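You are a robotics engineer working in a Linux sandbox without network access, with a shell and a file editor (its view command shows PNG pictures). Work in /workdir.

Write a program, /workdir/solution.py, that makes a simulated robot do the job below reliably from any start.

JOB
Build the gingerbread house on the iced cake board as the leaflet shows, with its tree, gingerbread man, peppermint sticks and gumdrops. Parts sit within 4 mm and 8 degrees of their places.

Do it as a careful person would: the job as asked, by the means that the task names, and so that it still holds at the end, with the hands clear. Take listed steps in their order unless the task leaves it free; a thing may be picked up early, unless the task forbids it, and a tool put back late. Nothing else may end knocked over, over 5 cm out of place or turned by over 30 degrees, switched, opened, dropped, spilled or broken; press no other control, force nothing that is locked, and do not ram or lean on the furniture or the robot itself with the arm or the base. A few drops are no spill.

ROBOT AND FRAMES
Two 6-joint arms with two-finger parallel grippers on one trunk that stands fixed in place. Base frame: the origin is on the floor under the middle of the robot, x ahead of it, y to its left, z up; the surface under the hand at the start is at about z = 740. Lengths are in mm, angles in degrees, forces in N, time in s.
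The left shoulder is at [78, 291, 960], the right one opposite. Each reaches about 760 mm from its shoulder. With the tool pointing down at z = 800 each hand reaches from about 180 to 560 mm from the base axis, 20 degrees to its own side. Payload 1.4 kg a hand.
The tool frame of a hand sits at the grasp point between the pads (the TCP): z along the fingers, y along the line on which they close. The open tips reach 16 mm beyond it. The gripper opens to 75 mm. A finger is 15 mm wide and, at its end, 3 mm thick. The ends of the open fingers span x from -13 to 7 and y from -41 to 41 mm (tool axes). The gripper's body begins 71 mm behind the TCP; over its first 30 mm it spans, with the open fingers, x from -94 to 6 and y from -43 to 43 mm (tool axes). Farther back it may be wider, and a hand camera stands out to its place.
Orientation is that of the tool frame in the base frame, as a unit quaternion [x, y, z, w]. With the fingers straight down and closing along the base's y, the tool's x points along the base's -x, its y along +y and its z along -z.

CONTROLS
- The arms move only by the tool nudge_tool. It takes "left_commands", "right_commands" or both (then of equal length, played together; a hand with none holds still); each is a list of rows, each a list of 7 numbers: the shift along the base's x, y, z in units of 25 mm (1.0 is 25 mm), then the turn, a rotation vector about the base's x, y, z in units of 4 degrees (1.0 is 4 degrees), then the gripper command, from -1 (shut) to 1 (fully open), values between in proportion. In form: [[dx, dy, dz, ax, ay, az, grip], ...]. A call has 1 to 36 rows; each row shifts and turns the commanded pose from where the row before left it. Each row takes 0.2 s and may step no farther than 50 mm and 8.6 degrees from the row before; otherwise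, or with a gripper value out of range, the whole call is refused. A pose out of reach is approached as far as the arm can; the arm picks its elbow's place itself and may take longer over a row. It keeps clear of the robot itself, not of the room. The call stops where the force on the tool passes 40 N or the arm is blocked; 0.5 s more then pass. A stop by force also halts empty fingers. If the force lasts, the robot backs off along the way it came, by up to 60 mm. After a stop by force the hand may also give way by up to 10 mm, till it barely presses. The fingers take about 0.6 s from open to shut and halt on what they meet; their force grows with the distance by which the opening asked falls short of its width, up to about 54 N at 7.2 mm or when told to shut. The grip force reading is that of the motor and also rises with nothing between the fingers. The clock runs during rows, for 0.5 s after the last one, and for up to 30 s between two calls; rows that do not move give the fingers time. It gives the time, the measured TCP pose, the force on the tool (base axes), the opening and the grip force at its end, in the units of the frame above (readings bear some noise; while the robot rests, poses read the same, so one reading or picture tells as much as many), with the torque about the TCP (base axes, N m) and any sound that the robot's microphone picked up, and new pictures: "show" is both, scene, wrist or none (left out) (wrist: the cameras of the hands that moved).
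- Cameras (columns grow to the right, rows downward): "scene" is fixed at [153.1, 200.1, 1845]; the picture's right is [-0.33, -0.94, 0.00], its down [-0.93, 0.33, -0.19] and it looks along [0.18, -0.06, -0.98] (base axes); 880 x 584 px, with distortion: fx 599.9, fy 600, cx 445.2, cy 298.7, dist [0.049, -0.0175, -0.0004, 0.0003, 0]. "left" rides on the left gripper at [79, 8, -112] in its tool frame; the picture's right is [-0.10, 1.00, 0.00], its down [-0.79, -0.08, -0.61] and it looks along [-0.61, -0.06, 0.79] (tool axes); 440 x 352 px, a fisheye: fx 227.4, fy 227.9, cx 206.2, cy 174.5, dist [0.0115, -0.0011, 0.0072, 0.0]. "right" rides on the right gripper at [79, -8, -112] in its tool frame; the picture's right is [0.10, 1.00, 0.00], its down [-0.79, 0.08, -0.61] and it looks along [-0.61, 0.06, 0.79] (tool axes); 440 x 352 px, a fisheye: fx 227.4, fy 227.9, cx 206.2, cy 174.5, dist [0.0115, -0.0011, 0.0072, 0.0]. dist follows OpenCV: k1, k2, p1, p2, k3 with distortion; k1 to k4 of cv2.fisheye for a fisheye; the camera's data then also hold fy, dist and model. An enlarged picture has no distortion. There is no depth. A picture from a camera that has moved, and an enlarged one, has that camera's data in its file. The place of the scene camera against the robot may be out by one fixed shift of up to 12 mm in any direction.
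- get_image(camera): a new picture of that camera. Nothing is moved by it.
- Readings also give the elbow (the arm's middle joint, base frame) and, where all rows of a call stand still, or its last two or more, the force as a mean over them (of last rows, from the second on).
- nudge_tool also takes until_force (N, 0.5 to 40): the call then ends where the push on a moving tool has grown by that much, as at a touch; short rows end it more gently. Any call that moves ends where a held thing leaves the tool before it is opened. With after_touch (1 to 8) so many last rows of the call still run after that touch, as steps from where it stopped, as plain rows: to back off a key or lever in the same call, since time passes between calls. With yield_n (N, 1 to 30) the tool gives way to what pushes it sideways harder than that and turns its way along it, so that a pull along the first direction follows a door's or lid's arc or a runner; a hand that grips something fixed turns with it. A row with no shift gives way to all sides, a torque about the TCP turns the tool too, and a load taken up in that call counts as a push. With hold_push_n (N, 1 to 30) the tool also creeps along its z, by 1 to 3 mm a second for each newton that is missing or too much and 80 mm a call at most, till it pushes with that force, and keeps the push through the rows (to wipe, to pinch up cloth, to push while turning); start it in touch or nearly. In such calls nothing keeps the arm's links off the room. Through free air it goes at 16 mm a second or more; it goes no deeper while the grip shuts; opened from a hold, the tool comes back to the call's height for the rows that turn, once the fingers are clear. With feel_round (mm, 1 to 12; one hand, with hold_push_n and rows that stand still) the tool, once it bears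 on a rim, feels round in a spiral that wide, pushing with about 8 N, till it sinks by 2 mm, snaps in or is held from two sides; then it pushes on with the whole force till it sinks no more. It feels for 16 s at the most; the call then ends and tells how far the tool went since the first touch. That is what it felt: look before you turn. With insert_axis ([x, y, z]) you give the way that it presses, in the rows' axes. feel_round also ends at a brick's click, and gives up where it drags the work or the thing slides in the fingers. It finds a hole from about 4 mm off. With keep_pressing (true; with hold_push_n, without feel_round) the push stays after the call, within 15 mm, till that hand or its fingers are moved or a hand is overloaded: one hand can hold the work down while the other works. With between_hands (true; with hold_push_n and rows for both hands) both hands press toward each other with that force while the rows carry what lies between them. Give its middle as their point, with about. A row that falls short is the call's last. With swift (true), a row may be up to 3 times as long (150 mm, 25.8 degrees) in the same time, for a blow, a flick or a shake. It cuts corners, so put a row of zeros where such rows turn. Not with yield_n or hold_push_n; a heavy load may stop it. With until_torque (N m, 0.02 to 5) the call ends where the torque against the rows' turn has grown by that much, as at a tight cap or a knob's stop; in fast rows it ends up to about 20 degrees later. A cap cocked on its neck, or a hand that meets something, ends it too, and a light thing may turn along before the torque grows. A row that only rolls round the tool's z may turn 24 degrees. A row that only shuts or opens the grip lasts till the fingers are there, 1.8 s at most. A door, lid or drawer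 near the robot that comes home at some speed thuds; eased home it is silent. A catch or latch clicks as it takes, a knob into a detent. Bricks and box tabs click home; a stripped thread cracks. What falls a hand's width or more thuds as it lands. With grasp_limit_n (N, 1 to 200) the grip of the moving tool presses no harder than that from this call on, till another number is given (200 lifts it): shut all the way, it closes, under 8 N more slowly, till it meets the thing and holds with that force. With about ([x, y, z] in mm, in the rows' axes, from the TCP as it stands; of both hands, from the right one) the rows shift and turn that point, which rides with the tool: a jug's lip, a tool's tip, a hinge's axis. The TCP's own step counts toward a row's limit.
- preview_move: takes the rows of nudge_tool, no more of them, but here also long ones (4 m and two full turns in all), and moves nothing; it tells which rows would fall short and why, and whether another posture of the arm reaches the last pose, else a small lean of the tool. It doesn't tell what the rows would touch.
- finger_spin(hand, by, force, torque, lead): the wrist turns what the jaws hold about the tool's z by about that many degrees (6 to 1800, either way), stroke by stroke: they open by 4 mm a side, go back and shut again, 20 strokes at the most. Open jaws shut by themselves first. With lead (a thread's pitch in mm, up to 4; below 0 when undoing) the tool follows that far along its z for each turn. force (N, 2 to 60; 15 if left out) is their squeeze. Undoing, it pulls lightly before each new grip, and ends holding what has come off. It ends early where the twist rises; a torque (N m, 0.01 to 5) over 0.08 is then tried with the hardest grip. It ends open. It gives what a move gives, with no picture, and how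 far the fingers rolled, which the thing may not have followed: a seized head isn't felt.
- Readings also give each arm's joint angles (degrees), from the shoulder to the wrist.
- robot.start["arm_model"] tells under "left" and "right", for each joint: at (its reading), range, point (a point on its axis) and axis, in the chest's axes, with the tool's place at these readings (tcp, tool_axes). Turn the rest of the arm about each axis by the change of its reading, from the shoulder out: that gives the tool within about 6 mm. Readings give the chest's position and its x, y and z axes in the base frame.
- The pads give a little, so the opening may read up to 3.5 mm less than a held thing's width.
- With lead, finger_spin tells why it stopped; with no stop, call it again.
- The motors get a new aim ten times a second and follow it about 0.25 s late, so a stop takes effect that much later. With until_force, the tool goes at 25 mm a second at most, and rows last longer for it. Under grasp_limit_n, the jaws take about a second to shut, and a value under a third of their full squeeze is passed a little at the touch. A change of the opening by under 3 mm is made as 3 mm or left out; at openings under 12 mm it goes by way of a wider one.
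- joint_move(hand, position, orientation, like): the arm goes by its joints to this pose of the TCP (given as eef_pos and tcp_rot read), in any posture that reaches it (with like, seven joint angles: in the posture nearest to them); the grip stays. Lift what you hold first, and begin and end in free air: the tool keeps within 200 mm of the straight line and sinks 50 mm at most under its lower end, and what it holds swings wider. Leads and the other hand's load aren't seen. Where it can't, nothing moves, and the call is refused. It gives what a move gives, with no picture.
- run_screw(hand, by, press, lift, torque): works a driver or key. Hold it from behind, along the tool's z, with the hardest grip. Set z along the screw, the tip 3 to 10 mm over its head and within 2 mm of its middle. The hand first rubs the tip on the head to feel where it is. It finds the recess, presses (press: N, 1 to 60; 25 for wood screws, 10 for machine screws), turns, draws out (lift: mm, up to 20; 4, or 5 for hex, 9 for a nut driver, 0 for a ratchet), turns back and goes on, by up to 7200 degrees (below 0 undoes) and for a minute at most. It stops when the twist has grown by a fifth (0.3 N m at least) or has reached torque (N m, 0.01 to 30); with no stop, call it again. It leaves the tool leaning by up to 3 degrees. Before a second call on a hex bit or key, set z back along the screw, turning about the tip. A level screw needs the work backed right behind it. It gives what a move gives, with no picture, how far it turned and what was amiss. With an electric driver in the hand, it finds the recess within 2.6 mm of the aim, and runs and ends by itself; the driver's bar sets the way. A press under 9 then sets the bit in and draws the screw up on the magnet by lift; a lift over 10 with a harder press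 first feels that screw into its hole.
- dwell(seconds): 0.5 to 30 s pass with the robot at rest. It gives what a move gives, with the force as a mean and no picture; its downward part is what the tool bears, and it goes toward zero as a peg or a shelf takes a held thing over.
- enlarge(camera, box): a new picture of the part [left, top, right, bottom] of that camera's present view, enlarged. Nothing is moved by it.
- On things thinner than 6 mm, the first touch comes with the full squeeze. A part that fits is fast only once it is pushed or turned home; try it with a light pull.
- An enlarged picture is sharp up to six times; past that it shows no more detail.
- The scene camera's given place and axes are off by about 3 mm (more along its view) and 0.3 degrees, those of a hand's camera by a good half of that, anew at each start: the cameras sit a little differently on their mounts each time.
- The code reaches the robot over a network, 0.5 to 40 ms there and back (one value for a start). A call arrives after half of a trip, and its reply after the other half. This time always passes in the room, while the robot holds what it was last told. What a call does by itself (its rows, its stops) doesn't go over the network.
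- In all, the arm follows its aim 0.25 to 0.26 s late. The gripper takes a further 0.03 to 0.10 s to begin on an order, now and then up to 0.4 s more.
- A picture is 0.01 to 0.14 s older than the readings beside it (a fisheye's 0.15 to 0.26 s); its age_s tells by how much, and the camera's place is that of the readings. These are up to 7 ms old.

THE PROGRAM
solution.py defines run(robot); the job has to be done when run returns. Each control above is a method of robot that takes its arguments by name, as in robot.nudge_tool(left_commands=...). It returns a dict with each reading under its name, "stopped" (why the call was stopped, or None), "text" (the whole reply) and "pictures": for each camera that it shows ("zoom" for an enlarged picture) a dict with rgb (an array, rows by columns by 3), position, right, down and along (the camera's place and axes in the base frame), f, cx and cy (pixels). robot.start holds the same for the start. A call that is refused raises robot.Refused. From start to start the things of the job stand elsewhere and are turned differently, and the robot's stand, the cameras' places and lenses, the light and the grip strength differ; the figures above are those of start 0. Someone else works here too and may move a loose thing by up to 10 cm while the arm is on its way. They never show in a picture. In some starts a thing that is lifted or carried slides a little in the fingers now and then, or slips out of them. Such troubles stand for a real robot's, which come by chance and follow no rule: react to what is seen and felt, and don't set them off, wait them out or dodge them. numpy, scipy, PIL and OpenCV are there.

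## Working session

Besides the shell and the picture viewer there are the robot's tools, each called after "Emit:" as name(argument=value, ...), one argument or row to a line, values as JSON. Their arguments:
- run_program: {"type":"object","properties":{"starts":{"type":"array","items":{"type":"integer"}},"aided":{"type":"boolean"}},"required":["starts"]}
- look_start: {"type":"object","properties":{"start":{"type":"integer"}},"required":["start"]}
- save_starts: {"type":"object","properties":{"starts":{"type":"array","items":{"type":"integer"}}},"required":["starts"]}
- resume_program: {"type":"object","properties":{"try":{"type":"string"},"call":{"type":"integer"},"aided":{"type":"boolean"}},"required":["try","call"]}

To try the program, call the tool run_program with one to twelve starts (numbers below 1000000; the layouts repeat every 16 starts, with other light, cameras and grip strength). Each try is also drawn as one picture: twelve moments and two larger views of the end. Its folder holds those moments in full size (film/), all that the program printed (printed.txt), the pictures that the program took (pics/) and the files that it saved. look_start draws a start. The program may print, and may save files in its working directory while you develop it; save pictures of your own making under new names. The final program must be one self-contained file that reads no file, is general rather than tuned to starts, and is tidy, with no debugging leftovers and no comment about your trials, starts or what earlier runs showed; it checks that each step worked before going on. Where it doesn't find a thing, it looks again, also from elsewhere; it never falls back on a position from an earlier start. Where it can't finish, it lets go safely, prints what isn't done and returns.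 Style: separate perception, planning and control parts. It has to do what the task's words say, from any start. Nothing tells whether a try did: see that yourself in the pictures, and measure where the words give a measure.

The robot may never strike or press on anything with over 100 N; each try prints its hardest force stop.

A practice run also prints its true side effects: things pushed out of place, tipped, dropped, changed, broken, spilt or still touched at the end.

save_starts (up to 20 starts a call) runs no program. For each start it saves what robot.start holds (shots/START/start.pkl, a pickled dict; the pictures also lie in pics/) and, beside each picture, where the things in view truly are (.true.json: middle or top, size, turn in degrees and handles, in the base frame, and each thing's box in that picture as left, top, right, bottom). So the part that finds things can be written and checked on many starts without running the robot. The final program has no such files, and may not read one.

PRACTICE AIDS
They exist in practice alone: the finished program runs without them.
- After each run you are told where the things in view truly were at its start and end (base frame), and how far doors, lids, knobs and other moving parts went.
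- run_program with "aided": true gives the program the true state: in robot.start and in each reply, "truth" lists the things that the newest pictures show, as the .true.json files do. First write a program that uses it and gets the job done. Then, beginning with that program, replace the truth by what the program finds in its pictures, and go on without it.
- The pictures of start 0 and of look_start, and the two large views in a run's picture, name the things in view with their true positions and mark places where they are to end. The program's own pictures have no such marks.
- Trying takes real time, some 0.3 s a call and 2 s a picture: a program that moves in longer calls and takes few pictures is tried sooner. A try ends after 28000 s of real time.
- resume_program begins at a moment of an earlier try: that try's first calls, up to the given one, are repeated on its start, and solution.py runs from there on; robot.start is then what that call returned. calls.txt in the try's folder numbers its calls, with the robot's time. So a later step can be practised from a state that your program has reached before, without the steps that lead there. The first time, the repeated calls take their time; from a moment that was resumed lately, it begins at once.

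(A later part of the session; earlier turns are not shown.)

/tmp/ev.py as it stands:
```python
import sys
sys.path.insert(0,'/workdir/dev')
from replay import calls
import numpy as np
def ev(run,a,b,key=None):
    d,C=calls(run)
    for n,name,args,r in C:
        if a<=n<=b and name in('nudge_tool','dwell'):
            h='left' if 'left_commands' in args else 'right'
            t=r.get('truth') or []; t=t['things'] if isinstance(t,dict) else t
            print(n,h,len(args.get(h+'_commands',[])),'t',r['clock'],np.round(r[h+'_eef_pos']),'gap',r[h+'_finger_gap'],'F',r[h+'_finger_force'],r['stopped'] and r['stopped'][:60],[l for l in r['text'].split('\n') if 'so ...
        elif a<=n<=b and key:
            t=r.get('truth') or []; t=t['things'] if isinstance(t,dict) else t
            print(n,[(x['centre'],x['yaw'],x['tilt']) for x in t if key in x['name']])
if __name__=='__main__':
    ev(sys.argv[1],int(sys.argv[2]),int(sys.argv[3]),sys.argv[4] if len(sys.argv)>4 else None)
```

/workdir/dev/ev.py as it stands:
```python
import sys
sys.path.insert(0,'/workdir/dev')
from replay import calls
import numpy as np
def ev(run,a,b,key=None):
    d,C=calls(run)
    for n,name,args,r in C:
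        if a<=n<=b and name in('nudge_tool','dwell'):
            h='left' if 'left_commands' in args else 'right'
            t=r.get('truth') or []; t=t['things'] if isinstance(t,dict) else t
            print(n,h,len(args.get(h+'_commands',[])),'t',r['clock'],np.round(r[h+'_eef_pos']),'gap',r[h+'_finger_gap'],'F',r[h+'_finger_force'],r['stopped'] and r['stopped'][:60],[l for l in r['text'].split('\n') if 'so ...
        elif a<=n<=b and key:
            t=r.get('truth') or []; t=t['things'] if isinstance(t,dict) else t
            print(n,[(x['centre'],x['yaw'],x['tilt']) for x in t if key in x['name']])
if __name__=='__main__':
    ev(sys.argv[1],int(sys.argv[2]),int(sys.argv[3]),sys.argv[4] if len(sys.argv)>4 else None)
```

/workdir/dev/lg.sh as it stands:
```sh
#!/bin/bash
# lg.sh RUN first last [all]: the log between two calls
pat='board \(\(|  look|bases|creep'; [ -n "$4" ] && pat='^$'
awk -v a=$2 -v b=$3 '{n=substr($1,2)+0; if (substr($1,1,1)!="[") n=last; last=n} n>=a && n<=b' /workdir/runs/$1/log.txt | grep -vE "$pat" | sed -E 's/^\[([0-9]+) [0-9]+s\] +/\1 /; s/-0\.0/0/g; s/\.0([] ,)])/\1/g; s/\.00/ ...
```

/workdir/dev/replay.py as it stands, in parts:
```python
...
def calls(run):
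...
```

```bash
cd /workdir/dev; cat src/l_handle.py
```

```text
from k_moves import *

# ======================================================================================
# Control: taking a part and setting it in its place
# ======================================================================================

# How hard (N) parts are held; the cookies that are taken by their faces bear more.
SQUEEZE, FACE_SQUEEZE = {"roof": 3, "chimney": 5, "stick": 10, "lower tree half": 3, "upper tree half": 3}, 14
LIGHT_SQUEEZE = 3
# How closely (mm) a part is lined up before it goes past a catch, and the shifts tried when it is caught all the same.
LINED_UP, USUALLY_LINED_UP = {"roof": 0.8, "window gable": 1.1, "doorway gable": 1.1, "upper tree half": 1.1}, 1.6
SHIFTS = 0, 0, 1.2, -1.2, 0.6, -0.6, 2.2, -2.2
# How much of its outline has to show for a site, and for a part that has been let go.
LEAST_SITE_SHARE, SHOWS, ROUND_SHOWS, SHOWS_WELL = 0.4, 0.52, 0.33, 0.7
# How much more, or less, of the outline than usual has to show for a thing that is to be taken.
CLEARNESS = {"chimney": 1.4, **dict.fromkeys(ROUND, 0.75)}
# How far a part may be off its place, and the leans at which a cookie that has toppled rests on the icing.
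OFF_MM, OFF_DEGREES, TOPPLED = 3.8, 7.0, (34, -34)
PINCHES = np.linspace(0.94, 1.0, 5)
# Shutting the fingers can shatter the door. So they are set a little too narrow, and slide on to it over its round top.
WEDGE_GAPS, WEDGE_ASKS, WEDGE_HEIGHT = (28.65, 29.55), (29.1, 28.8, 29.4, 28.5, 29.7), 30.0
DOOR_WIDTH, DOOR_SQUEEZE = 30.1, 7


class Lost(Trouble):
    """A thing is not where it was thought to be."""

    def __init__(self, thing):
        super().__init__(f"lost sight of the {thing.name}")
        self.thing = thing


class Fallen(Lost):
    """A part has left the hand, or its place."""


class Moved(Trouble):
    """A thing has been found too far from where it was thought to be for the plan to hold."""


def spread_in_hand(arm, mm, degrees):
    """How far a held part may have slid, in its own axes: along the pads, and round the line between them."""
    closing = np.abs(arm.held.local[1, :3])
    return np.r_[np.hypot(mm * (1 - closing ** 2), 0.5), np.hypot(degrees * closing, 1.0)]


def hover_height(scene, arm, T, direction, least):
    """The least height over a tool pose at which the arm has room to settle."""
    space, load = Space(scene, arm, other_postures=[]), load_of(arm)
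    heights, rooms = least + np.arange(0, 45, 4.0), []
    for posture in arm.linkage.posture(raised(T, heights, direction)):
        reached = within_limits(arm, posture, 0.4)
        way = np.linspace(posture, arm.run_up(posture, -direction), 4) if reached else None
        rooms.append(space.clearance(way, max(arm.gap, arm.opening), load).min() if reached else -FAR)
    return heights[np.argmax(np.minimum(rooms, 3.0))]


def standoff(scene, arm, T, direction, heights, room=10.0):
    """A posture at the first of these heights over a tool pose that has room; else drawn back from it."""
    drawn_back = arm.linkage.nearest(T, arm.posture) - np.radians([[0, a + 0.09 * heights[0], 0, 0, 0, 0] for a in (2, 5, 9)])
    postures = arm.linkage.posture(raised(T, [*heights, heights[0] + 20], direction))
    postures = np.vstack([postures[within_limits(arm, postures, 0.4)], drawn_back])
    rooms = Space(scene, arm, other_postures=[]).clearance(postures, max(arm.gap, arm.opening), load_of(arm))
    return postures[np.argmax(np.minimum(rooms, room))]


def look_at_loose(scene, arm, part, mm, degrees, least):
    """Corrects where the hand is against a part that it is to take; at least this share of the outline has to show."""
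    root, first_look = part.chain()[-1], mm > 8
    around = apply(part.world, part.corners())
    view = arm.close_up(np.vstack([around + (30, 30, 0), around - (30, 30, 0)]))
    family, before, started = scene.family(root), root.local, arm.tool.local
    if first_look and root.name == "chimney" and root not in scene.fallen:
        scene.seek(root, [scene.snapshot(arm, view)], before[:2, 3] + [(-25,), (25,)], (4, 1), 3)
    free = {arm.tool: HAND_SPREAD * (1.6 if first_look else 1), root: resting(root, mm, degrees)}
    fit = best_fit([view], family, scene.near(part.position), free, 0.65 * (mm > 3))
    log("  look", part.name, fit.support(family), fit.support([part]), "hand", pose_twist(inverse(started) @ arm.tool.local)[:3], "thing", pose_twist(inverse(before) @ root.local)[:3], round(gap_between(before, root.local)[1], 1))
    show(fit, [view])  # DEV
    if fit.support(family)[1] < least * CLEARNESS.get(root.name, 1):
        root.local, arm.tool.local = before, started
        raise Lost(root)
    if part.parent and part in scene.fallen and fit.support([part])[1] < 0.5 * least:
        raise Fallen(part)
    arm.adopt_tool_pose()
    if np.any(np.greater(gap_between(before, root.local), (25, 20))):
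        raise Moved(f"the {root.name} has been moved")


def narrow_for_door(arm):
    """The opening comes in steps of a millimetre. The last order is too small a change to move the fingers; it keeps the
    gripper from closing on its own when the door parts them."""
    for opening in 3 * WEDGE_ASKS:
        arm.grip(opening - 5, 1, grasp_limit_n=200)
        arm.grip(opening, 1)
        arm.grip(DOOR_WIDTH, grasp_limit_n=DOOR_SQUEEZE)
        log("  narrowed", opening, arm.gap)
        if WEDGE_GAPS[0] < arm.gap < WEDGE_GAPS[1]:
            return
    raise Trouble("the fingers cannot be set for the door")


def hover_over(scene, transfer, least):
    """Brings the open hand to rest just over its grip on a part, looking on the way; gives the height."""
    arm, part = transfer.arm, transfer.part
    arm.opening = transfer.grasp.width + transfer.margin
    for heights, mm, degrees in (((100, 85, 70), 12, 8), ((45, 35), 5, 3)):
        travel(scene, arm, standoff(scene, arm, transfer.pick_pose(), transfer.way_out, heights), -transfer.way_out)
        look_at_loose(scene, arm, part, mm, degrees, least)
        if not within_limits(arm, arm.linkage.posture(transfer.pick_pose()), 0.2):
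            raise Trouble(f"the {part.name} is out of this grip's reach")
    if part.name == "door":
        narrow_for_door(arm)
    height = hover_height(scene, arm, transfer.pick_pose(), transfer.way_out, WEDGE_HEIGHT if part.name == "door" else 10)
    for tries in range(5):
        arm.close_in(transfer.pick_pose(height), -transfer.way_out)
        look_at_loose(scene, arm, part, 2, 1.5, least)
        miss = pose_twist(inverse(transfer.pick_pose(height)) @ arm.tool.world)
        log("  hover", height, miss[:3], np.degrees(miss[3:]))
        if abs(miss[1]) < 2 + 0.4 * tries and np.linalg.norm(miss[:3]) < 4 + tries and np.linalg.norm(miss[3:]) < 0.04 + 0.01 * tries:
            return height
    raise Trouble(f"the hand does not come to rest over the {part.name}")


def shut(arm, part, width):
    """Shuts the fingers on a part; they try again where they rub on the table, or have overshot and would pinch a roof."""
    limit = FACE_SQUEEZE if width == COOKIE else SQUEEZE.get(part.name, LIGHT_SQUEEZE)
    for tries_left in (2, 1, 0):
        arm.grip(0, grasp_limit_n=limit)
        log("  gripped", arm.gap, arm.squeeze)
        if arm.gap > width + 2:
            arm.relax()
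        elif part.name == "roof" and arm.squeeze > 2 * limit and tries_left:
            arm.grip(width + 6, 1)
        else:
            return


def take_hold(scene, transfer, least):
    """Grips a part where it stands; a look in which less than this share of the outline shows means that it has been moved."""
    arm, part, grasp = transfer.arm, transfer.part, transfer.grasp
    height = hover_over(scene, transfer, least)
    arm.creep(transfer.pick_pose(height), transfer.pick_pose(), stall=STALL * (1 + (part.name == "door")))
    look_at_loose(scene, arm, part, 1, 1, 0.6 * least)
    miss = pose_twist(inverse(transfer.pick_pose()) @ arm.tool.world)[:3]
    log("  down", miss, arm.gap, arm.squeeze)
    if np.linalg.norm(miss) > 5:
        raise Lost(part.chain()[-1])
    if part.name != "door":
        shut(arm, part, grasp.width)
    if abs(arm.gap - grasp.width + 1) > 3.5 or arm.squeeze < 0.5:
        raise Lost(part.chain()[-1])


def pick(scene, transfer, least):
    """Takes a part and lifts it clear, noting how it could be put back."""
    arm, part, grasp = transfer.arm, transfer.part, transfer.grasp
    take_hold(scene, transfer, least)
    lay = part.lies
    if not lay:
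        back = parking(scene, part, part.parent, part.local @ turn(X, transfer.lean))
        transfer.back = Transfer(part, back, arm, grasp, 0, back.places[0])
    slide, way = (inverse(transfer.pick_pose()) @ arm.tool.world)[:3, 3] * (1, 0, 1), transfer.way_out
    part.parent, part.local, arm.held = arm.tool, shift(*-slide) @ inverse(grasp.local), part
    scene.fallen.discard(part)
    if part.name == "roof":
        pinch(part, PINCHES.mean())
    draw_out(arm, way, 14, LIFT_OUT, part.local[:3, 3])
    log("  lifted", arm.gap, arm.squeeze)
    view = arm.close_up(apply(part.world, part.corners()))
    fit = best_fit([view], [part], scene.near(part.position), {part: spread_in_hand(arm, 2, 3)})
    if lay and part.name == "stick":
        centre_stick(part, [scene.snapshot(arm, view)])
    log("  in hand", fit.support([part]), degrees_of(inverse(fit.start[0]) @ part.local))
    show(fit, [view])  # DEV


def holds(arm, transfer):
    return arm.held is transfer.part and arm.gap > transfer.grasp.width - 4.5 and arm.squeeze > 0.3


def let_go(scene, arm, site):
    """Notes that the part in a hand now stands on a site."""
    part, arm.held = arm.held, None
    part.attach(None if site is scene.ground else site)
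    part.mesh = SHAPES[part.name]


def draw_out(arm, direction, carefully, in_all, point=(0, 0, 0)):
    """Moves the hand straight out of a tight place: first by creeping, and then freely."""
    start = arm.tool.world
    arm.creep(start, shift(*(carefully * direction)) @ start, point)
    arm.follow((arm.line(shift(*(in_all * direction)) @ start), 2 * FINE_PACE))


def pinch(part, share):
    """A roof gives in the grip: it gets narrower along the line between the fingers."""
    closing = part.local[1, :3]
    part.squash = pose(np.eye(3) - (1 - share) * np.outer(closing, closing))
    part.mesh = SHAPES[part.name].moved(part.squash)


def measure_pinch(part, views, watched, others, free):
    start, scores = [b.local for b in free], []
    for share in PINCHES:
        pinch(part, share)
        scores.append(Fit(views, watched, others, free, (16, *NARROW)).closeness(part))
        for body, local in zip(free, start):
            body.local = local
    weights = np.maximum(np.array(scores) - 0.75 * max(scores), 0) + 1e-9
    log("  pinch", np.array(scores) * 100, np.average(PINCHES, weights=weights) * 100)
    pinch(part, np.average(PINCHES, weights=weights))


def look_at_site(scene, site, arms, part, spread, bases=(), pinched=False):
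    """Corrects, from one or both hands' cameras, where they, a part and those it is to rest on are against a site."""
    around = apply(part.world, part.corners())
    under = np.c_[around[:, :2], np.full(8, BOARD_TOP)]
    views = [arm.close_up(np.vstack([around, under + (45, 45, 0), under - (45, 45, 0)])) for arm in arms]
    built = [b for b in scene.family(site) if b is not part]
    free = {part: spread, **{arm.tool: HAND_SPREAD for arm in arms}, **{base: (0.5, 0.5, 0.1, 0.3, 0.1, 0.3) for base in bases}}
    if built:
        free[site] = resting(site, 1.0, 0.3) if site is scene.board else resting(site, 3.0, 2.0)
    if pinched:
        measure_pinch(part, views, [part, *built], scene.near(part.position), free)
    fit = best_fit(views, [part, *built], scene.near(part.position), free, 0.35 if part.name in ROUND else 0.6)
    log("  board", [(fit.support(built, a.camera), fit.support([part], a.camera)) for a in arms], "part", degrees_of(inverse(fit.start[0]) @ part.local), "hands", [gap_between(s, a.tool.local) for s, a in zip(fit.start[1:], arms)])
    show(fit, views)  # DEV
    if built and fit.support(built)[1] < LEAST_SITE_SHARE:
        for body, local in zip(fit.free, fit.start):
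            body.local = local
        raise Lost(site)
    for arm in arms:
        arm.adopt_tool_pose()
    return fit


class Setting:
    """Brings a held part over its place, with the other hand watching, and lowers it into its seat."""

    def __init__(self, scene, transfer):
        self.scene, self.transfer, self.arm, self.part = scene, transfer, transfer.arm, transfer.part
        self.eyes, self.entry, self.drop = [self.arm], transfer.step.entry, transfer.step.drop
        self.site = transfer.step.site or scene.board
        self.bases = [b for b in scene.family(scene.board) if b.name in transfer.step.bases and b.name in COOKIES]
        self.trial = np.zeros(2)

    @property
    def place(self):
        return self.site.world @ self.transfer.place

    def astray(self, base):
        """How far the top of a part that this one fits into is off its own place, in this part's axes."""
        top = 0.8 * base.corners()[-1] * Z
        return (apply(base.local, top) - apply(self.scene.places[base], top)) * (1, 1, 0) @ self.transfer.place[:3, :3]

    def track(self, height):
        """The pose that the part is to have at a height over its seat; on the last stretch it leads its bases back."""
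        aside = np.mean([self.astray(base) for base in self.bases] or [np.zeros(3)], axis=0)
        return self.place @ shift(*(np.clip(height / 25, 0, 1) * aside)) @ shift(*self.trial, height)

    def tool_at(self, height):
        return self.track(height) @ inverse(self.part.local)

    @property
    def up(self):
        return unit((self.track(self.entry + 1) - self.track(self.entry))[:3, 3])

    def marks(self):
        """The points of the part that are caught, if it is."""
        return np.zeros((1, 3)) if self.part.name in ROUND else self.part.corners()[::2]

    def heights(self):
        return apply(inverse(self.track(0)) @ self.part.world, self.marks())[:, 2]

    def off_track(self):
        """By how much the worst of the marks is off its way down, along the part's x and y."""
        T = inverse(self.track(self.heights().mean())) @ self.part.world
        return np.abs(apply(T, self.marks()) - self.marks())[:, :2].max(axis=0)

    def look(self, mm, degrees, pinched=False):
        if not holds(self.arm, self.transfer):
            raise Fallen(self.part)
        look_at_site(self.scene, self.site, self.eyes, self.part, spread_in_hand(self.arm, mm, degrees), self.bases, pinched)

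    def watching_postures(self, own_postures):
        """Where the other hand sees the part well, and is clear of this arm in each of its postures."""
        points, normals, _ = surface(self.part.mesh, 12.0)
        T, watcher = self.part.world, self.scene.other(self.arm)
        return watching_postures(self.scene, watcher, apply(T, points), normals @ T[:3, :3].T, other_postures=own_postures)

    def approach(self):
        scene, arm, watcher = self.scene, self.arm, self.scene.other(self.arm)
        travel(scene, arm, standoff(scene, arm, self.tool_at(0), self.up, self.entry + np.array([30, 22, 14])), -self.up)
        with scene.supposing(self.part, None, self.track(self.entry)):
            postures = self.watching_postures([arm.posture, arm.linkage.nearest(self.tool_at(0), arm.posture)])
        self.eyes = [arm, watcher] if travel_to_any(scene, watcher, postures) else [arm]
        self.look(4, 4, self.part.name == "roof")

    def note(self, *what):  # DEV
        log(*what, self.heights(), "off", self.off_track(), "place", degrees_of(inverse(self.place) @ self.part.world), "TRUE", true_place(self.part, self.transfer), "astray", [self.astray(b)[:2] for b in self.bases])

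    def hover(self):
        """Comes to rest over the seat, closely enough for the rest to be made up on the way down."""
        height = hover_height(self.scene, self.arm, self.tool_at(0), self.up, self.entry + 11)
        for tries in range(6):
            self.arm.close_in(self.tool_at(height), -self.up)
            self.look(1, 1)
            miss = pose_twist(inverse(self.track(self.heights().mean())) @ self.part.world)
            self.note("  hover", height)  # DEV
            askew = miss[3:5] if self.part.name in ROUND else miss[3:]
            if np.linalg.norm(miss[:2]) < 2.2 + 0.3 * tries and np.degrees(np.abs(askew).max()) < 0.8 + 0.3 * tries:
                return
        raise Trouble(f"the {self.part.name} does not come to rest over its place")

    def descend(self, height, stall=STALL):
        """Lowers the part to a height over its seat, and looks; tells whether the hand got there."""
        now, arrived = self.heights().mean(), True
        if now > height + 1:
            arrived = self.arm.creep(self.tool_at(now), self.tool_at(height), self.part.local[:3, 3], stall)
            self.look(1, 1.5)
            self.note("  moved", height, arrived)  # DEV
        return arrived

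    def rise(self, height):
        """Lifts the part straight off what holds it up."""
        start, by = self.arm.tool.world, max(height - self.heights().min(), 4)
        self.arm.creep(start, shift(*(by * self.up)) @ start, self.part.local[:3, 3], 2 * STALL)
        self.look(2, 5)
        self.note("  risen")  # DEV

    def slide(self, by, point, stall):
        """Moves the hand by a little, in the place's axes."""
        start = self.arm.tool.world
        self.arm.creep(start, shift(*(self.place[:3, :3] @ by)) @ start, point, stall)

    def lined_up(self, axis, tries):
        miss, within = self.off_track() - 0.15 * tries, LINED_UP.get(self.part.name, USUALLY_LINED_UP)
        return miss[axis] < within and miss[1 - axis] < 2.2

    def sink(self, catch):
        """Lowers the part, pressing lightly; tells whether all its lower corners have come past the catch."""
        for depth in (catch - 5, catch - 7):
            arrived = self.descend(max(depth, 1.5 - self.drop), SOFT_STALL)
            heights = self.heights()
            if heights.max() < max(catch - 3.5, self.drop):
                return True
            if np.ptp(heights) > 3.5 or (not arrived and heights.max() < catch + 2):
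                break
        return False

    def get_past(self, catch, axis):
        """Lines the part up just over a catch and takes it past; if it is caught, tries a little to either side."""
        jams = 0
        for tries in range(12):
            self.trial[axis] = SHIFTS[jams % len(SHIFTS)]
            if catch == self.entry:
                self.hover()
            else:
                self.descend(catch + 12)
            self.descend(catch + 4.5)
            if self.lined_up(axis, tries):
                if self.sink(catch):
                    return
                log("  JAM", self.trial, self.heights())
                jams += 1
            self.rise(catch + (5 if catch == self.entry else 16))
        raise Trouble(f"the {self.part.name} does not go into its place")

    def push_home(self):
        for stall in (SOFT_STALL, STALL):
            self.descend(1.5 - self.drop, stall)
            if self.heights().max() < self.drop:
                return
        if self.heights().max() > self.drop + 2.5:
            raise Trouble(f"the {self.part.name} does not go all the way down")

    def steady(self):
        """Keeps the loosened fingers evenly round a cookie that stands by itself, and sets it upright if it leans on one."""
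        arm, part, pads = self.arm, self.part, PAD_DEPTH * Z
        for _ in range(3):
            look_at_site(self.scene, self.site, self.eyes, part, (0.7, 0.7, 0.3, 4, 0.5, 1))
            _, aside, height = apply(inverse(self.place) @ arm.tool.world, pads)
            lean = pose_twist(inverse(self.transfer.place) @ part.local)[3]
            leans = abs(lean) > np.radians(2.5)
            log("  steady", aside, np.degrees(lean), "TRUE", true_place(part, self.transfer))
            if abs(aside) < 2.5 and not leans:
                return
            self.slide((np.clip(aside + lean * height, -2.5, 2.5) * leans - aside) * Y, pads, STALL)

    def release(self):
        """Lets go in two steps, so that a part that rocks is still kept from falling."""
        scene, arm, part, step, width = self.scene, self.arm, self.part, self.transfer.step, self.transfer.grasp.width
        arm.relax()
        arm.grip(width + PLACE_MARGIN - 3.3, 2)
        let_go(scene, arm, self.site)
        if width == COOKIE and not step.bases and not step.site:
            with suppress(Lost):
                self.steady()
        arm.grip(width + PLACE_MARGIN, 2)
        part.local = blend(part.local, self.transfer.place, 1 if step.site else 0.5)
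        draw_out(arm, self.place[:3, 2], 24, 45, (0, 0, 10))

    def look_at_rest(self):
        """Finds the part that has been let go, in its place or leaning on the icing; gives the share of it that shows."""
        part, place, found = self.part, self.transfer.place, []
        guesses = [part.local] + [place @ shift(z=2) @ turn(X, lean) for lean in TOPPLED if part.name in COOKIES]
        for part.local in guesses:
            with suppress(Lost):
                fit = look_at_site(self.scene, self.site, self.eyes, part, (2, 2, 1, 3, 3, 3))
                found.append((fit.support([part])[1], part.local))
                log("  SET", part.name, degrees_of(inverse(place) @ part.local), fit.support([part]), "TRUE", true_place(part, self.transfer))
                if found[-1][0] > SHOWS_WELL:
                    break
        share, part.local = max(found, key=lambda result: result[0], default=(0, guesses[0]))
        return share

    def is_home(self):
        """Whether the part is in its place; the more often it has been set, the less an error of sight is let to count."""
        part = self.part
        miss = pose_twist(inverse(self.transfer.place @ part.middle) @ part.local @ part.middle)
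        miss[2], miss[5] = max(miss[2], miss[2] / 3), miss[5] * (part.name not in ROUND)
        lenience = 1 + 0.2 * sum(failed[0] is part for failed in self.scene.failed)
        lenience *= 0.75 if part.name == "chimney" else 1
        return np.linalg.norm(miss[:3]) < OFF_MM * lenience and np.degrees(np.linalg.norm(miss[3:])) < OFF_DEGREES * lenience

    def check(self):
        """Looks, from other sides too if need be, whether the part has stayed in its place."""
        scene, part, watcher, sightings = self.scene, self.part, self.scene.other(self.arm), []
        stands, expected = [watcher.camera.position], part.local
        for _ in range(4):
            share = self.look_at_rest()
            if share > (ROUND_SHOWS if part.name in ROUND else SHOWS):
                sightings.append((share, part.local))
                if self.is_home():
                    scene.places[part] = self.transfer.place
                    return
            _, part.local = max(sightings, key=lambda sighting: sighting[0], default=(0, expected))
            if len(sightings) == 2:
                break
            if travel_to_any(scene, watcher, away_from(watcher, self.watching_postures([self.arm.posture]), stands)):
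                self.eyes, stands = [self.arm, watcher], [*stands, watcher.camera.position]
        raise Trouble(f"the {part.name} is off its place") if sightings else Fallen(part)

    def carry_out(self):
        self.approach()
        try:
            for catch, axis in self.transfer.step.catches:
                self.get_past(catch, axis)
            self.push_home()
        except Trouble:
            if holds(self.arm, self.transfer):
                draw_out(self.arm, self.up, *np.maximum(self.entry - self.heights().min() + np.array([4, 20]), 5), self.part.local[:3, 3])
            raise
        self.release()
        if not self.transfer.step.site:
            self.check()


class RoofSetting(Setting):
    """The gables seldom stand just right for both slots, so a roof comes down aslant and takes one tab after the other."""

    def __init__(self, scene, transfer):
        super().__init__(scene, transfer)
        self.bases.sort(key=lambda gable: (inverse(transfer.place) @ gable.local)[1, 3])
        self.jams, self.low = [0, 0], 0
        self.choose_slant()

    def choose_slant(self):
        """The end that goes first is the one that suits the arm; or else that whose gable is farther off its place."""
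        costs = []
        for self.low in (0, 1):
            costs.append(strain(self.arm, self.tool_at(0)) - 0.5 * abs(self.astray(self.bases[self.low])[1]))
        self.low = int(np.argmin(costs))

    def marks(self):
        return apply(self.part.squash, ROOF_SLOTS)

    def track(self, height):
        gates = ROOF_SLOTS - self.marks() + [self.astray(gable) + SHIFTS[jams % len(SHIFTS)] * Y for gable, jams in zip(self.bases, self.jams)]
        side = 2 * self.low - 1
        aside = gates.mean(axis=0) * (0.5, 1, 0) + (height - TAB_HEIGHT) / SLANT_DROP * side * (gates[1] - gates[0]) / 2 * Y
        return self.place @ shift(*aside[:2], height) @ turn(X, -side * SLANT)

    def heights(self):
        return apply(inverse(self.place) @ self.part.world, self.marks())[:, 2]

    def get_past(self, catch, axis):
        for tries in range(12):
            self.choose_slant()
            self.hover()
            self.descend(catch + 4.5)
            if self.lined_up(axis, tries):
                for end, height in ((self.low, TAB_HEIGHT - 1), (1 - self.low, 0)):
                    self.descend(height, SOFT_STALL)
                    if self.heights()[end] > TAB_HEIGHT - 3:
                        log("  JAM", end, self.low, self.heights())
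                        self.jams[end] += 1
                        break
                else:
                    return
            self.rise(TAB_HEIGHT + 5)
        raise Trouble("a roof does not go over the gables' tabs")

    def push_home(self):
        """Presses the roof down; if it has drawn the gables aside on its way, it takes them back."""
        self.slide(-(self.heights().mean() + 2) * Z, self.part.local[:3, 3], SOFT_STALL)
        self.look(1, 1.5)
        aside = (inverse(self.place) @ self.part.world)[1, 3]
        self.note("  pressed")  # DEV
        if abs(aside) > 1.3:
            self.slide(-aside * Y, self.part.local[:3, 3], SOFT_STALL)


def set_down(scene, transfer):
    on_gables = transfer.part.name == "roof" and transfer.step.bases
    (RoofSetting if on_gables else Setting)(scene, transfer).carry_out()


def draw_board(scene, transfer):
    """Takes the board by a pair of its beads of icing and draws it over the table."""
    arm, board = transfer.arm, scene.board
    take_hold(scene, transfer, 0.5)
    moved = board.world @ transfer.place @ inverse(board.world)
    arm.follow((arm.line(moved @ arm.tool.world), FINE_PACE), **STEADILY)
    board.local = board.local @ transfer.place
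    arm.relax()
    arm.grip(transfer.grasp.width + transfer.margin)
    draw_out(arm, Z, 14, 60)
    look_at_loose(scene, arm, board, 12, 8, 0.5)
    log("  drawn", board.local[:2, 3], yaw_of(board.local))
```

```bash
cd /workdir/dev; W=220 ./lg.sh 048_start64 570 680; ./py ev.py 048_start64 590 660
```

```text
576 scattered 4 0.58 0.95
576 SET roof [2.3 1.3 0.8 -0.2 0.9 -0.1] (289,0.92) TRUE ([1.2 1.7 -1.4],0,38)
577 STATE 577 cpu 212.53
577 PLAN lower tree half left 0.20 0 20 [-0.1 0 -1 11.6 0 70] 
584 hover 10 [-0.3 0.4 0.6] [0.1 -0.1 0]
589 down [-0.3 -0.1 0.2] 25.50 0
590 gripped 3.80 16.30
595 lifted 3.80 16.20
596 in hand (35,0.42) [-0.6 -0.4 0.1 0.4 -0.2 -0.8]
597 INTERRUPTED left None (left hand out of reach, approached as far as the arm can: row 20 (row 20: the arm would meet the other arm; short by 7 mm and 1 degrees))
598 INTERRUPTED left None (left hand out of reach, approached as far as the arm can: row 1 (row 1: the arm would meet the other arm; short by 8 mm and 2 degrees))
598 TROUBLE Trouble there is no way for the left arm
602 scattered 5 0.41 0.65
605 hover 20 [18.8 18.9 19.4 19.4] off [0.1 0.4] place [0 0.1 19.1 0.3 -0.5 -0.6] TRUE None astray ()
609 moved 13.50 True [14.3 14.3 14.8 14.8] off [0.4 1.2] place [-0.4 0.8 14.6 0.4 -0.5 -0.7] TRUE None astray ()
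615 moved 4 True [2.2 2.2 2.7 2.7] off [0.5 0.3] place [0.5 0.1 2.5 0.3 -0.5 -0.3] TRUE None astray ()
620 moved -1 True [-0.5 -0.5 -0.5 -0.5] off [0.5 0.8] place [0.5 -0.7 -0.5 0 0 -0.1] TRUE None astray ()
631 PLAN lower tree half left 0.30 0 20 [-0.2 0 -1 12.2 0 69.9] 
637 hover 10 [-0.3 0.2 0.7] [0.4 0.4 0.1]
642 down [-0.1 0.2 0.3] 25.80 0
643 gripped 3.50 16.90
649 lifted 3.50 17.90
650 in hand (30,0.35) [-0.6 -0.5 -0.1 0.4 -0.1 -1]
652 RESYNC left [0.2 0 0 1.8 -3.4 -1.1]
655 scattered 12 0.13 0.16
655 TROUBLE Lost lost sight of the board
656 RESYNC left [2.3 2.4 -3.7 1 3.7 2.6]
659 scattered 12 0.13 0.17
662 scattered 12 0.17 0.17
662 hover 20 [22.4 22.4 22.6 22.6] off [0.4 0.6] place [-0.4 0.5 22.5 0.1 -0.2 -0.2] TRUE None astray ()
667 scattered 12 0.14 0.13
667 moved 13.50 True [14.2 14.2 14.4 14.4] off [0.4 0.7] place [0.4 0.6 14.3 0.2 -0.1 -0.1] TRUE None astray ()
673 scattered 12 0.14 0.14
673 moved 4 True [2.6 2.6 2.6 2.7] off [0.3 0.6] place [0.3 0.5 2.6 0.3 -0.1 -0.1] TRUE None astray ()
677 scattered 12 0.12 0.14
677 moved -1 True [-0.9 -0.9 -1.2 -1.2] off [0.3 1] place [-0.3 0.8 -1 0.4 0.3 0.3] TRUE None astray ()
590 left 3 t 772.0 [479. 407. 818.] gap 3.8 F 16.3 None []
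591 left 2 t 772.9 [479. 407. 822.] gap 3.8 F 16.6 None []
592 left 1 t 773.7 [479. 407. 827.] gap 3.8 F 15.4 None []
593 left 1 t 774.4 [479. 407. 830.] gap 3.8 F 16.3 None []
594 left 1 t 775.2 [478. 406. 831.] gap 3.8 F 16.2 None []
595 left 6 t 776.9 [478. 407. 850.] gap 3.8 F 16.2 None []
597 left 29 t 790.9 [260. -16. 890.] gap 3.8 F 16.2 None []
598 left 10 t 792.3 [260. -16. 890.] gap 3.8 F 16.2 None []
599 left 29 t 802.5 [480. 404. 856.] gap 3.8 F 16.5 None []
600 right 21 t 807.7 [321. 244. 915.] gap 28.5 F 0.1 None []
603 left 9 t 811.2 [479. 407. 836.] gap 3.8 F 15.7 None []
606 left 1 t 812.4 [479. 407. 834.] gap 3.8 F 15.7 None []
607 left 1 t 813.1 [479. 407. 831.] gap 3.8 F 16.0 None []
610 left 1 t 814.4 [478. 407. 828.] gap 3.8 F 15.6 None []
611 left 1 t 815.1 [479. 408. 825.] gap 3.8 F 16.0 None []
612 left 1 t 815.9 [478. 407. 822.] gap 3.8 F 15.9 None []
613 left 1 t 816.6 [479. 406. 820.] gap 3.8 F 15.4 None []
616 left 1 t 817.9 [478. 406. 818.] gap 3.8 F 16.3 None []
617 left 1 t 818.6 [478. 406. 817.] gap 3.8 F 16.3 None []
618 left 1 t 819.4 [478. 406. 816.] gap 3.8 F 16.3 None []
621 left 2 t 820.7 [478. 406. 818.] gap 3.8 F 16.3 None []
622 left 2 t 821.9 [479. 407. 819.] gap 11.8 F 0.1 None []
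623 left 2 t 822.8 [479. 407. 819.] gap 15.8 F 0.0 None []
624 left 2 t 823.8 [480. 407. 825.] gap 15.8 F 0.1 None []
625 left 1 t 824.6 [479. 407. 828.] gap 15.8 F 0.1 None []
626 left 1 t 825.4 [478. 407. 831.] gap 15.8 F 0.1 None []
627 left 1 t 826.1 [479. 407. 834.] gap 15.8 F 0.0 None []
628 left 1 t 826.9 [479. 407. 837.] gap 15.8 F 0.2 None []
629 left 1 t 827.6 [479. 407. 839.] gap 15.8 F 0.1 None []
630 left 1 t 828.4 [479. 406. 843.] gap 15.8 F 0.1 None []
631 left 6 t 830.1 [479. 407. 863.] gap 15.8 F 0.1 None []
632 left 13 t 833.8 [481. 406. 918.] gap 25.8 F 0.1 None []
634 left 10 t 836.6 [478. 405. 864.] gap 25.8 F 0.0 None []
636 left 9 t 839.4 [478. 406. 829.] gap 25.8 F 0.0 None []
638 left 1 t 840.4 [477. 405. 826.] gap 25.8 F 0.1 None []
639 left 1 t 841.2 [477. 406. 824.] gap 25.8 F 0.0 None []
640 left 1 t 841.9 [478. 405. 821.] gap 25.8 F 0.1 None []
641 left 1 t 842.7 [478. 405. 820.] gap 25.8 F 0.0 None []
643 left 3 t 845.8 [480. 406. 818.] gap 3.5 F 16.9 None []
644 left 2 t 846.8 [478. 405. 823.] gap 3.5 F 17.8 None []
645 left 1 t 847.5 [479. 405. 827.] gap 3.5 F 17.8 None []
646 left 1 t 848.3 [478. 406. 831.] gap 3.5 F 17.3 None []
647 left 1 t 849.0 [479. 405. 831.] gap 3.5 F 17.6 None []
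648 left 1 t 849.8 [480. 406. 833.] gap 3.5 F 17.7 None []
649 left 6 t 851.6 [480. 406. 851.] gap 3.5 F 17.9 None []
651 right 33 t 859.0 [ 207. -367. 1080.] gap 28.5 F 0.1 None []
652 left 30 t 875.0 [247. -20. 858.] gap 3.5 F 16.0 None []
653 right 22 t 880.9 [ 242. -184.  901.] gap 28.5 F 0.1 None []
656 left 32 t 905.7 [493. 402. 855.] gap 3.5 F 15.5 None []
657 right 26 t 911.9 [365. 214. 928.] gap 28.5 F 0.1 None []
660 left 11 t 917.9 [480. 407. 841.] gap 3.5 F 16.2 None []
```

```bash
cd /workdir/dev; ls ../runs/048_start64 ../runs/048_start64/film; cat raw.py; ./py raw.py 048_start64 575-576 2>&1 | tail -2; ./py ev.py 048_start64 570 660 board | grep -v ' t ' | head -40
```

```text
../runs/048_start64:
calls.pkl
calls.txt
film
film.png
fits
log.txt
looks.pkl
pics
printed.txt
solution.py
state_118.npy
state_118.pkl
state_176.npy
state_176.pkl
state_234.npy
state_234.pkl
state_300.npy
state_300.pkl
state_380.npy
state_380.pkl
state_458.npy
state_458.pkl
state_519.npy
state_519.pkl
state_577.npy
state_577.pkl
state_720.npy
state_720.pkl
state_721.npy
state_721.pkl
state_722.npy
state_722.pkl
state_723.npy
state_723.pkl
state_724.npy
state_724.pkl
state_725.npy
state_725.pkl

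../runs/048_start64/film:
00_0s.png
01_43s.png
02_70s.png
03_121s.png
04_240s.png
05_301s.png
06_423s.png
07_522s.png
08_718s.png
09_1006s.png
10_1126s.png
11_1290s.png
"""raw.py RUN a-b [RUN a-b ...]: contact sheet of the pictures"""
from replay import *
from tools import grid
ims=[]
for run,w in zip(sys.argv[1::2],sys.argv[2::2]):
    d,C=calls(run); a,_,b=w.partition('-')
    for c in C:
        if int(a)<=c[0]<=int(b or a) and c[3].get('pictures'):
            im=list(full(d,c)['pictures'].values())[0]['rgb'][...,::-1]
            im=np.clip(im*(150/max(np.percentile(im,80),30)),0,255).astype('u1'); pad=np.zeros((440,440,3),'u1'); pad[:im.shape[0],:im.shape[1]]=im[:440,:440]
            cv2.putText(pad,f'{run[-2:]}:{c[0]}',(4,18),0,0.6,(0,255,255),2); ims.append(pad)
n=len(ims); grid(ims,min(n,5 if n>12 else 4 if n>6 else 3),(440,440) if n<=6 else (360,360) if n<=12 else (300,300))
575 [([368.0, 11.0, 752.0], 173.0, 0)]
576 [([368.0, 11.0, 752.0], 173.0, 0)]
580 [([368.0, 11.0, 752.0], 173.0, 0)]
582 [([368.0, 11.0, 752.0], 173.0, 0)]
584 [([368.0, 11.0, 752.0], 173.0, 0)]
589 [([368.0, 11.0, 752.0], 173.0, 0)]
596 [([368.0, 11.0, 752.0], 173.0, 0)]
601 [([341.0, 37.0, 752.0], 178.0, 0)]
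602 [([341.0, 37.0, 752.0], 178.0, 0)]
604 [([341.0, 37.0, 752.0], 178.0, 0)]
605 [([341.0, 37.0, 752.0], 178.0, 0)]
608 [([341.0, 37.0, 752.0], 178.0, 0)]
609 [([341.0, 37.0, 752.0], 178.0, 0)]
614 [([341.0, 37.0, 752.0], 178.0, 0)]
615 [([341.0, 37.0, 752.0], 178.0, 0)]
619 [([341.0, 37.0, 752.0], 178.0, 0)]
620 [([341.0, 37.0, 752.0], 178.0, 0)]
633 [([341.0, 37.0, 752.0], 178.0, 0)]
635 [([341.0, 37.0, 752.0], 178.0, 0)]
637 [([341.0, 37.0, 752.0], 178.0, 0)]
642 [([341.0, 37.0, 752.0], 178.0, 0)]
650 [([341.0, 37.0, 752.0], 178.0, 0)]
654 [([346.0, 37.0, 752.0], 178.0, 0)]
655 [([346.0, 37.0, 752.0], 178.0, 0)]
658 [([346.0, 37.0, 752.0], 178.0, 0)]
659 [([346.0, 37.0, 752.0], 178.0, 0)]
```

```bash
cd /workdir/dev; cat rerun.py; cat replay.py | head -50; ./py - <<'E' 2>&1 | tail -30
from replay import *
d,C=calls('048_start64')
for n,name,args,r in C:
    if n in (597,598,599,600):
        print(n, r['text'][:1500]); print()
E
```

```text
"""offline replay of a run with its own (or the current) solution.py, from the start or from a checkpoint"""
from replay import *
import importlib.util
def load(path):
    sp=importlib.util.spec_from_file_location('sol',path); m=importlib.util.module_from_spec(sp); sp.loader.exec_module(m); return m
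def setup(run,state=None,until=None,own=True):
    R=Replay(run,until); m=load(R.d+'/solution.py' if own else '/workdir/solution.py')
    os.makedirs('/tmp/rr',exist_ok=True); os.chdir('/tmp/rr')
    if state:
        k=max(i for i in range(state+1) if R.c[i][1] in('nudge_tool','dwell'))
        st=dict(R.start); st.update({a:b for a,b in R.c[k][3].items() if a!='pictures'}); R.start=st; R.i=state; m.RESUME=f'{R.d}/state_{state}.pkl'
    return R,m
def go(R,m):
    try: m.run(R)
    except End: pass
    print(open('/tmp/rr/log.txt').read())
import sys; sys.path.insert(0,'/workdir/dev')
import pickle,cv2,glob,os,numpy as np
def calls(run):
    d=glob.glob(f'/workdir/runs/{run}')[0]; out=[]
    with open(d+'/calls.pkl','rb') as f:
        while True:
            try: out.append(pickle.load(f))
            except (EOFError,pickle.UnpicklingError): break
    files=sorted((f for f in os.listdir(d+'/pics') if f.endswith('.png') and not f.startswith('000_')),key=lambda f:int(f.split('_')[0])); i=0
    for n,name,args,r in out:
        for k,p in (r.get('pictures') or {}).items():
            if n==0: p['file']=f'000_{k}.png'
            else: p['file']=files[i]; assert k in files[i]; i+=1
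    return d,out
def full(d,c):
    n,name,args,r=c; r=dict(r)
    if r.get('pictures'): r['pictures']={k:dict(p,rgb=cv2.imread(f'{d}/pics/'+p['file'])[...,::-1].copy()) for k,p in r['pictures'].items()}
    return r
class End(BaseException): pass
class Replay:
    """gives the recorded replies in order, whatever is asked"""
    class Refused(Exception): pass
    def __init__(s,run,until=None):
        s.d,s.c=calls(run); s.start=full(s.d,s.c[0]); s.i=0; s.until=until or len(s.c)-1
    def __getattr__(s,name):
        def call(**a):
            s.i+=1
            if s.i>s.until: raise End()
            if s.c[s.i][1]!=name: print('replay diverges at',s.i,name,s.c[s.i][1]); raise End()
            return full(s.d,s.c[s.i])
        return call
right_ft_torque: [-0.06, 0.01, -0.02]
right_finger_gap: 28.5
right_finger_force: 0.0
right_joint angles: [21.1, 72.8, 0.0, 23.2, 86.9, 44.0, -31.3]
right_elbow: [314.2, -202.0, 1038.0]
left joints allow a turn about the tool's z of: [190.0, -50.0]
chest position: [0.2, -0.1, 959.9]
chest axes: [[1.0, 0.0, 0.0], [0.0, 1.0, 0.0], [0.0, 0.0, 1.0]]

600 clock: 807.7
left_eef_pos: [479.6, 404.4, 855.2]
left_tcp_rot: [-0.64, 0.766, 0.038, 0.037]
left_wrist_force: [0.3, 0.3, 0.5]
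left_ft_torque: [-0.04, -0.02, -0.03]
left_finger_gap: 3.8
left_finger_force: 15.8
left_joint angles: [-17.0, 42.1, 0.0, 74.6, 61.1, 95.6, 62.6]
left_elbow: [249.1, 358.0, 1155.9]
right_eef_pos: [320.7, 244.3, 915.3]
right_tcp_rot: [-0.031, 0.882, 0.351, 0.314]
right_wrist_force: [-0.6, -0.9, 0.4]
right_ft_torque: [0.0, 0.01, 0.02]
right_finger_gap: 28.5
right_finger_force: 0.1
right_joint angles: [64.3, 38.1, 0.0, 87.1, -0.5, 101.7, 54.2]
right_elbow: [138.9, -135.0, 1167.8]
right joints allow a turn about the tool's z of: [60.0, -170.0]
chest position: [0.2, -0.1, 959.9]
chest axes: [[1.0, 0.0, 0.0], [0.0, 1.0, 0.0], [0.0, 0.0, 1.0]]
```

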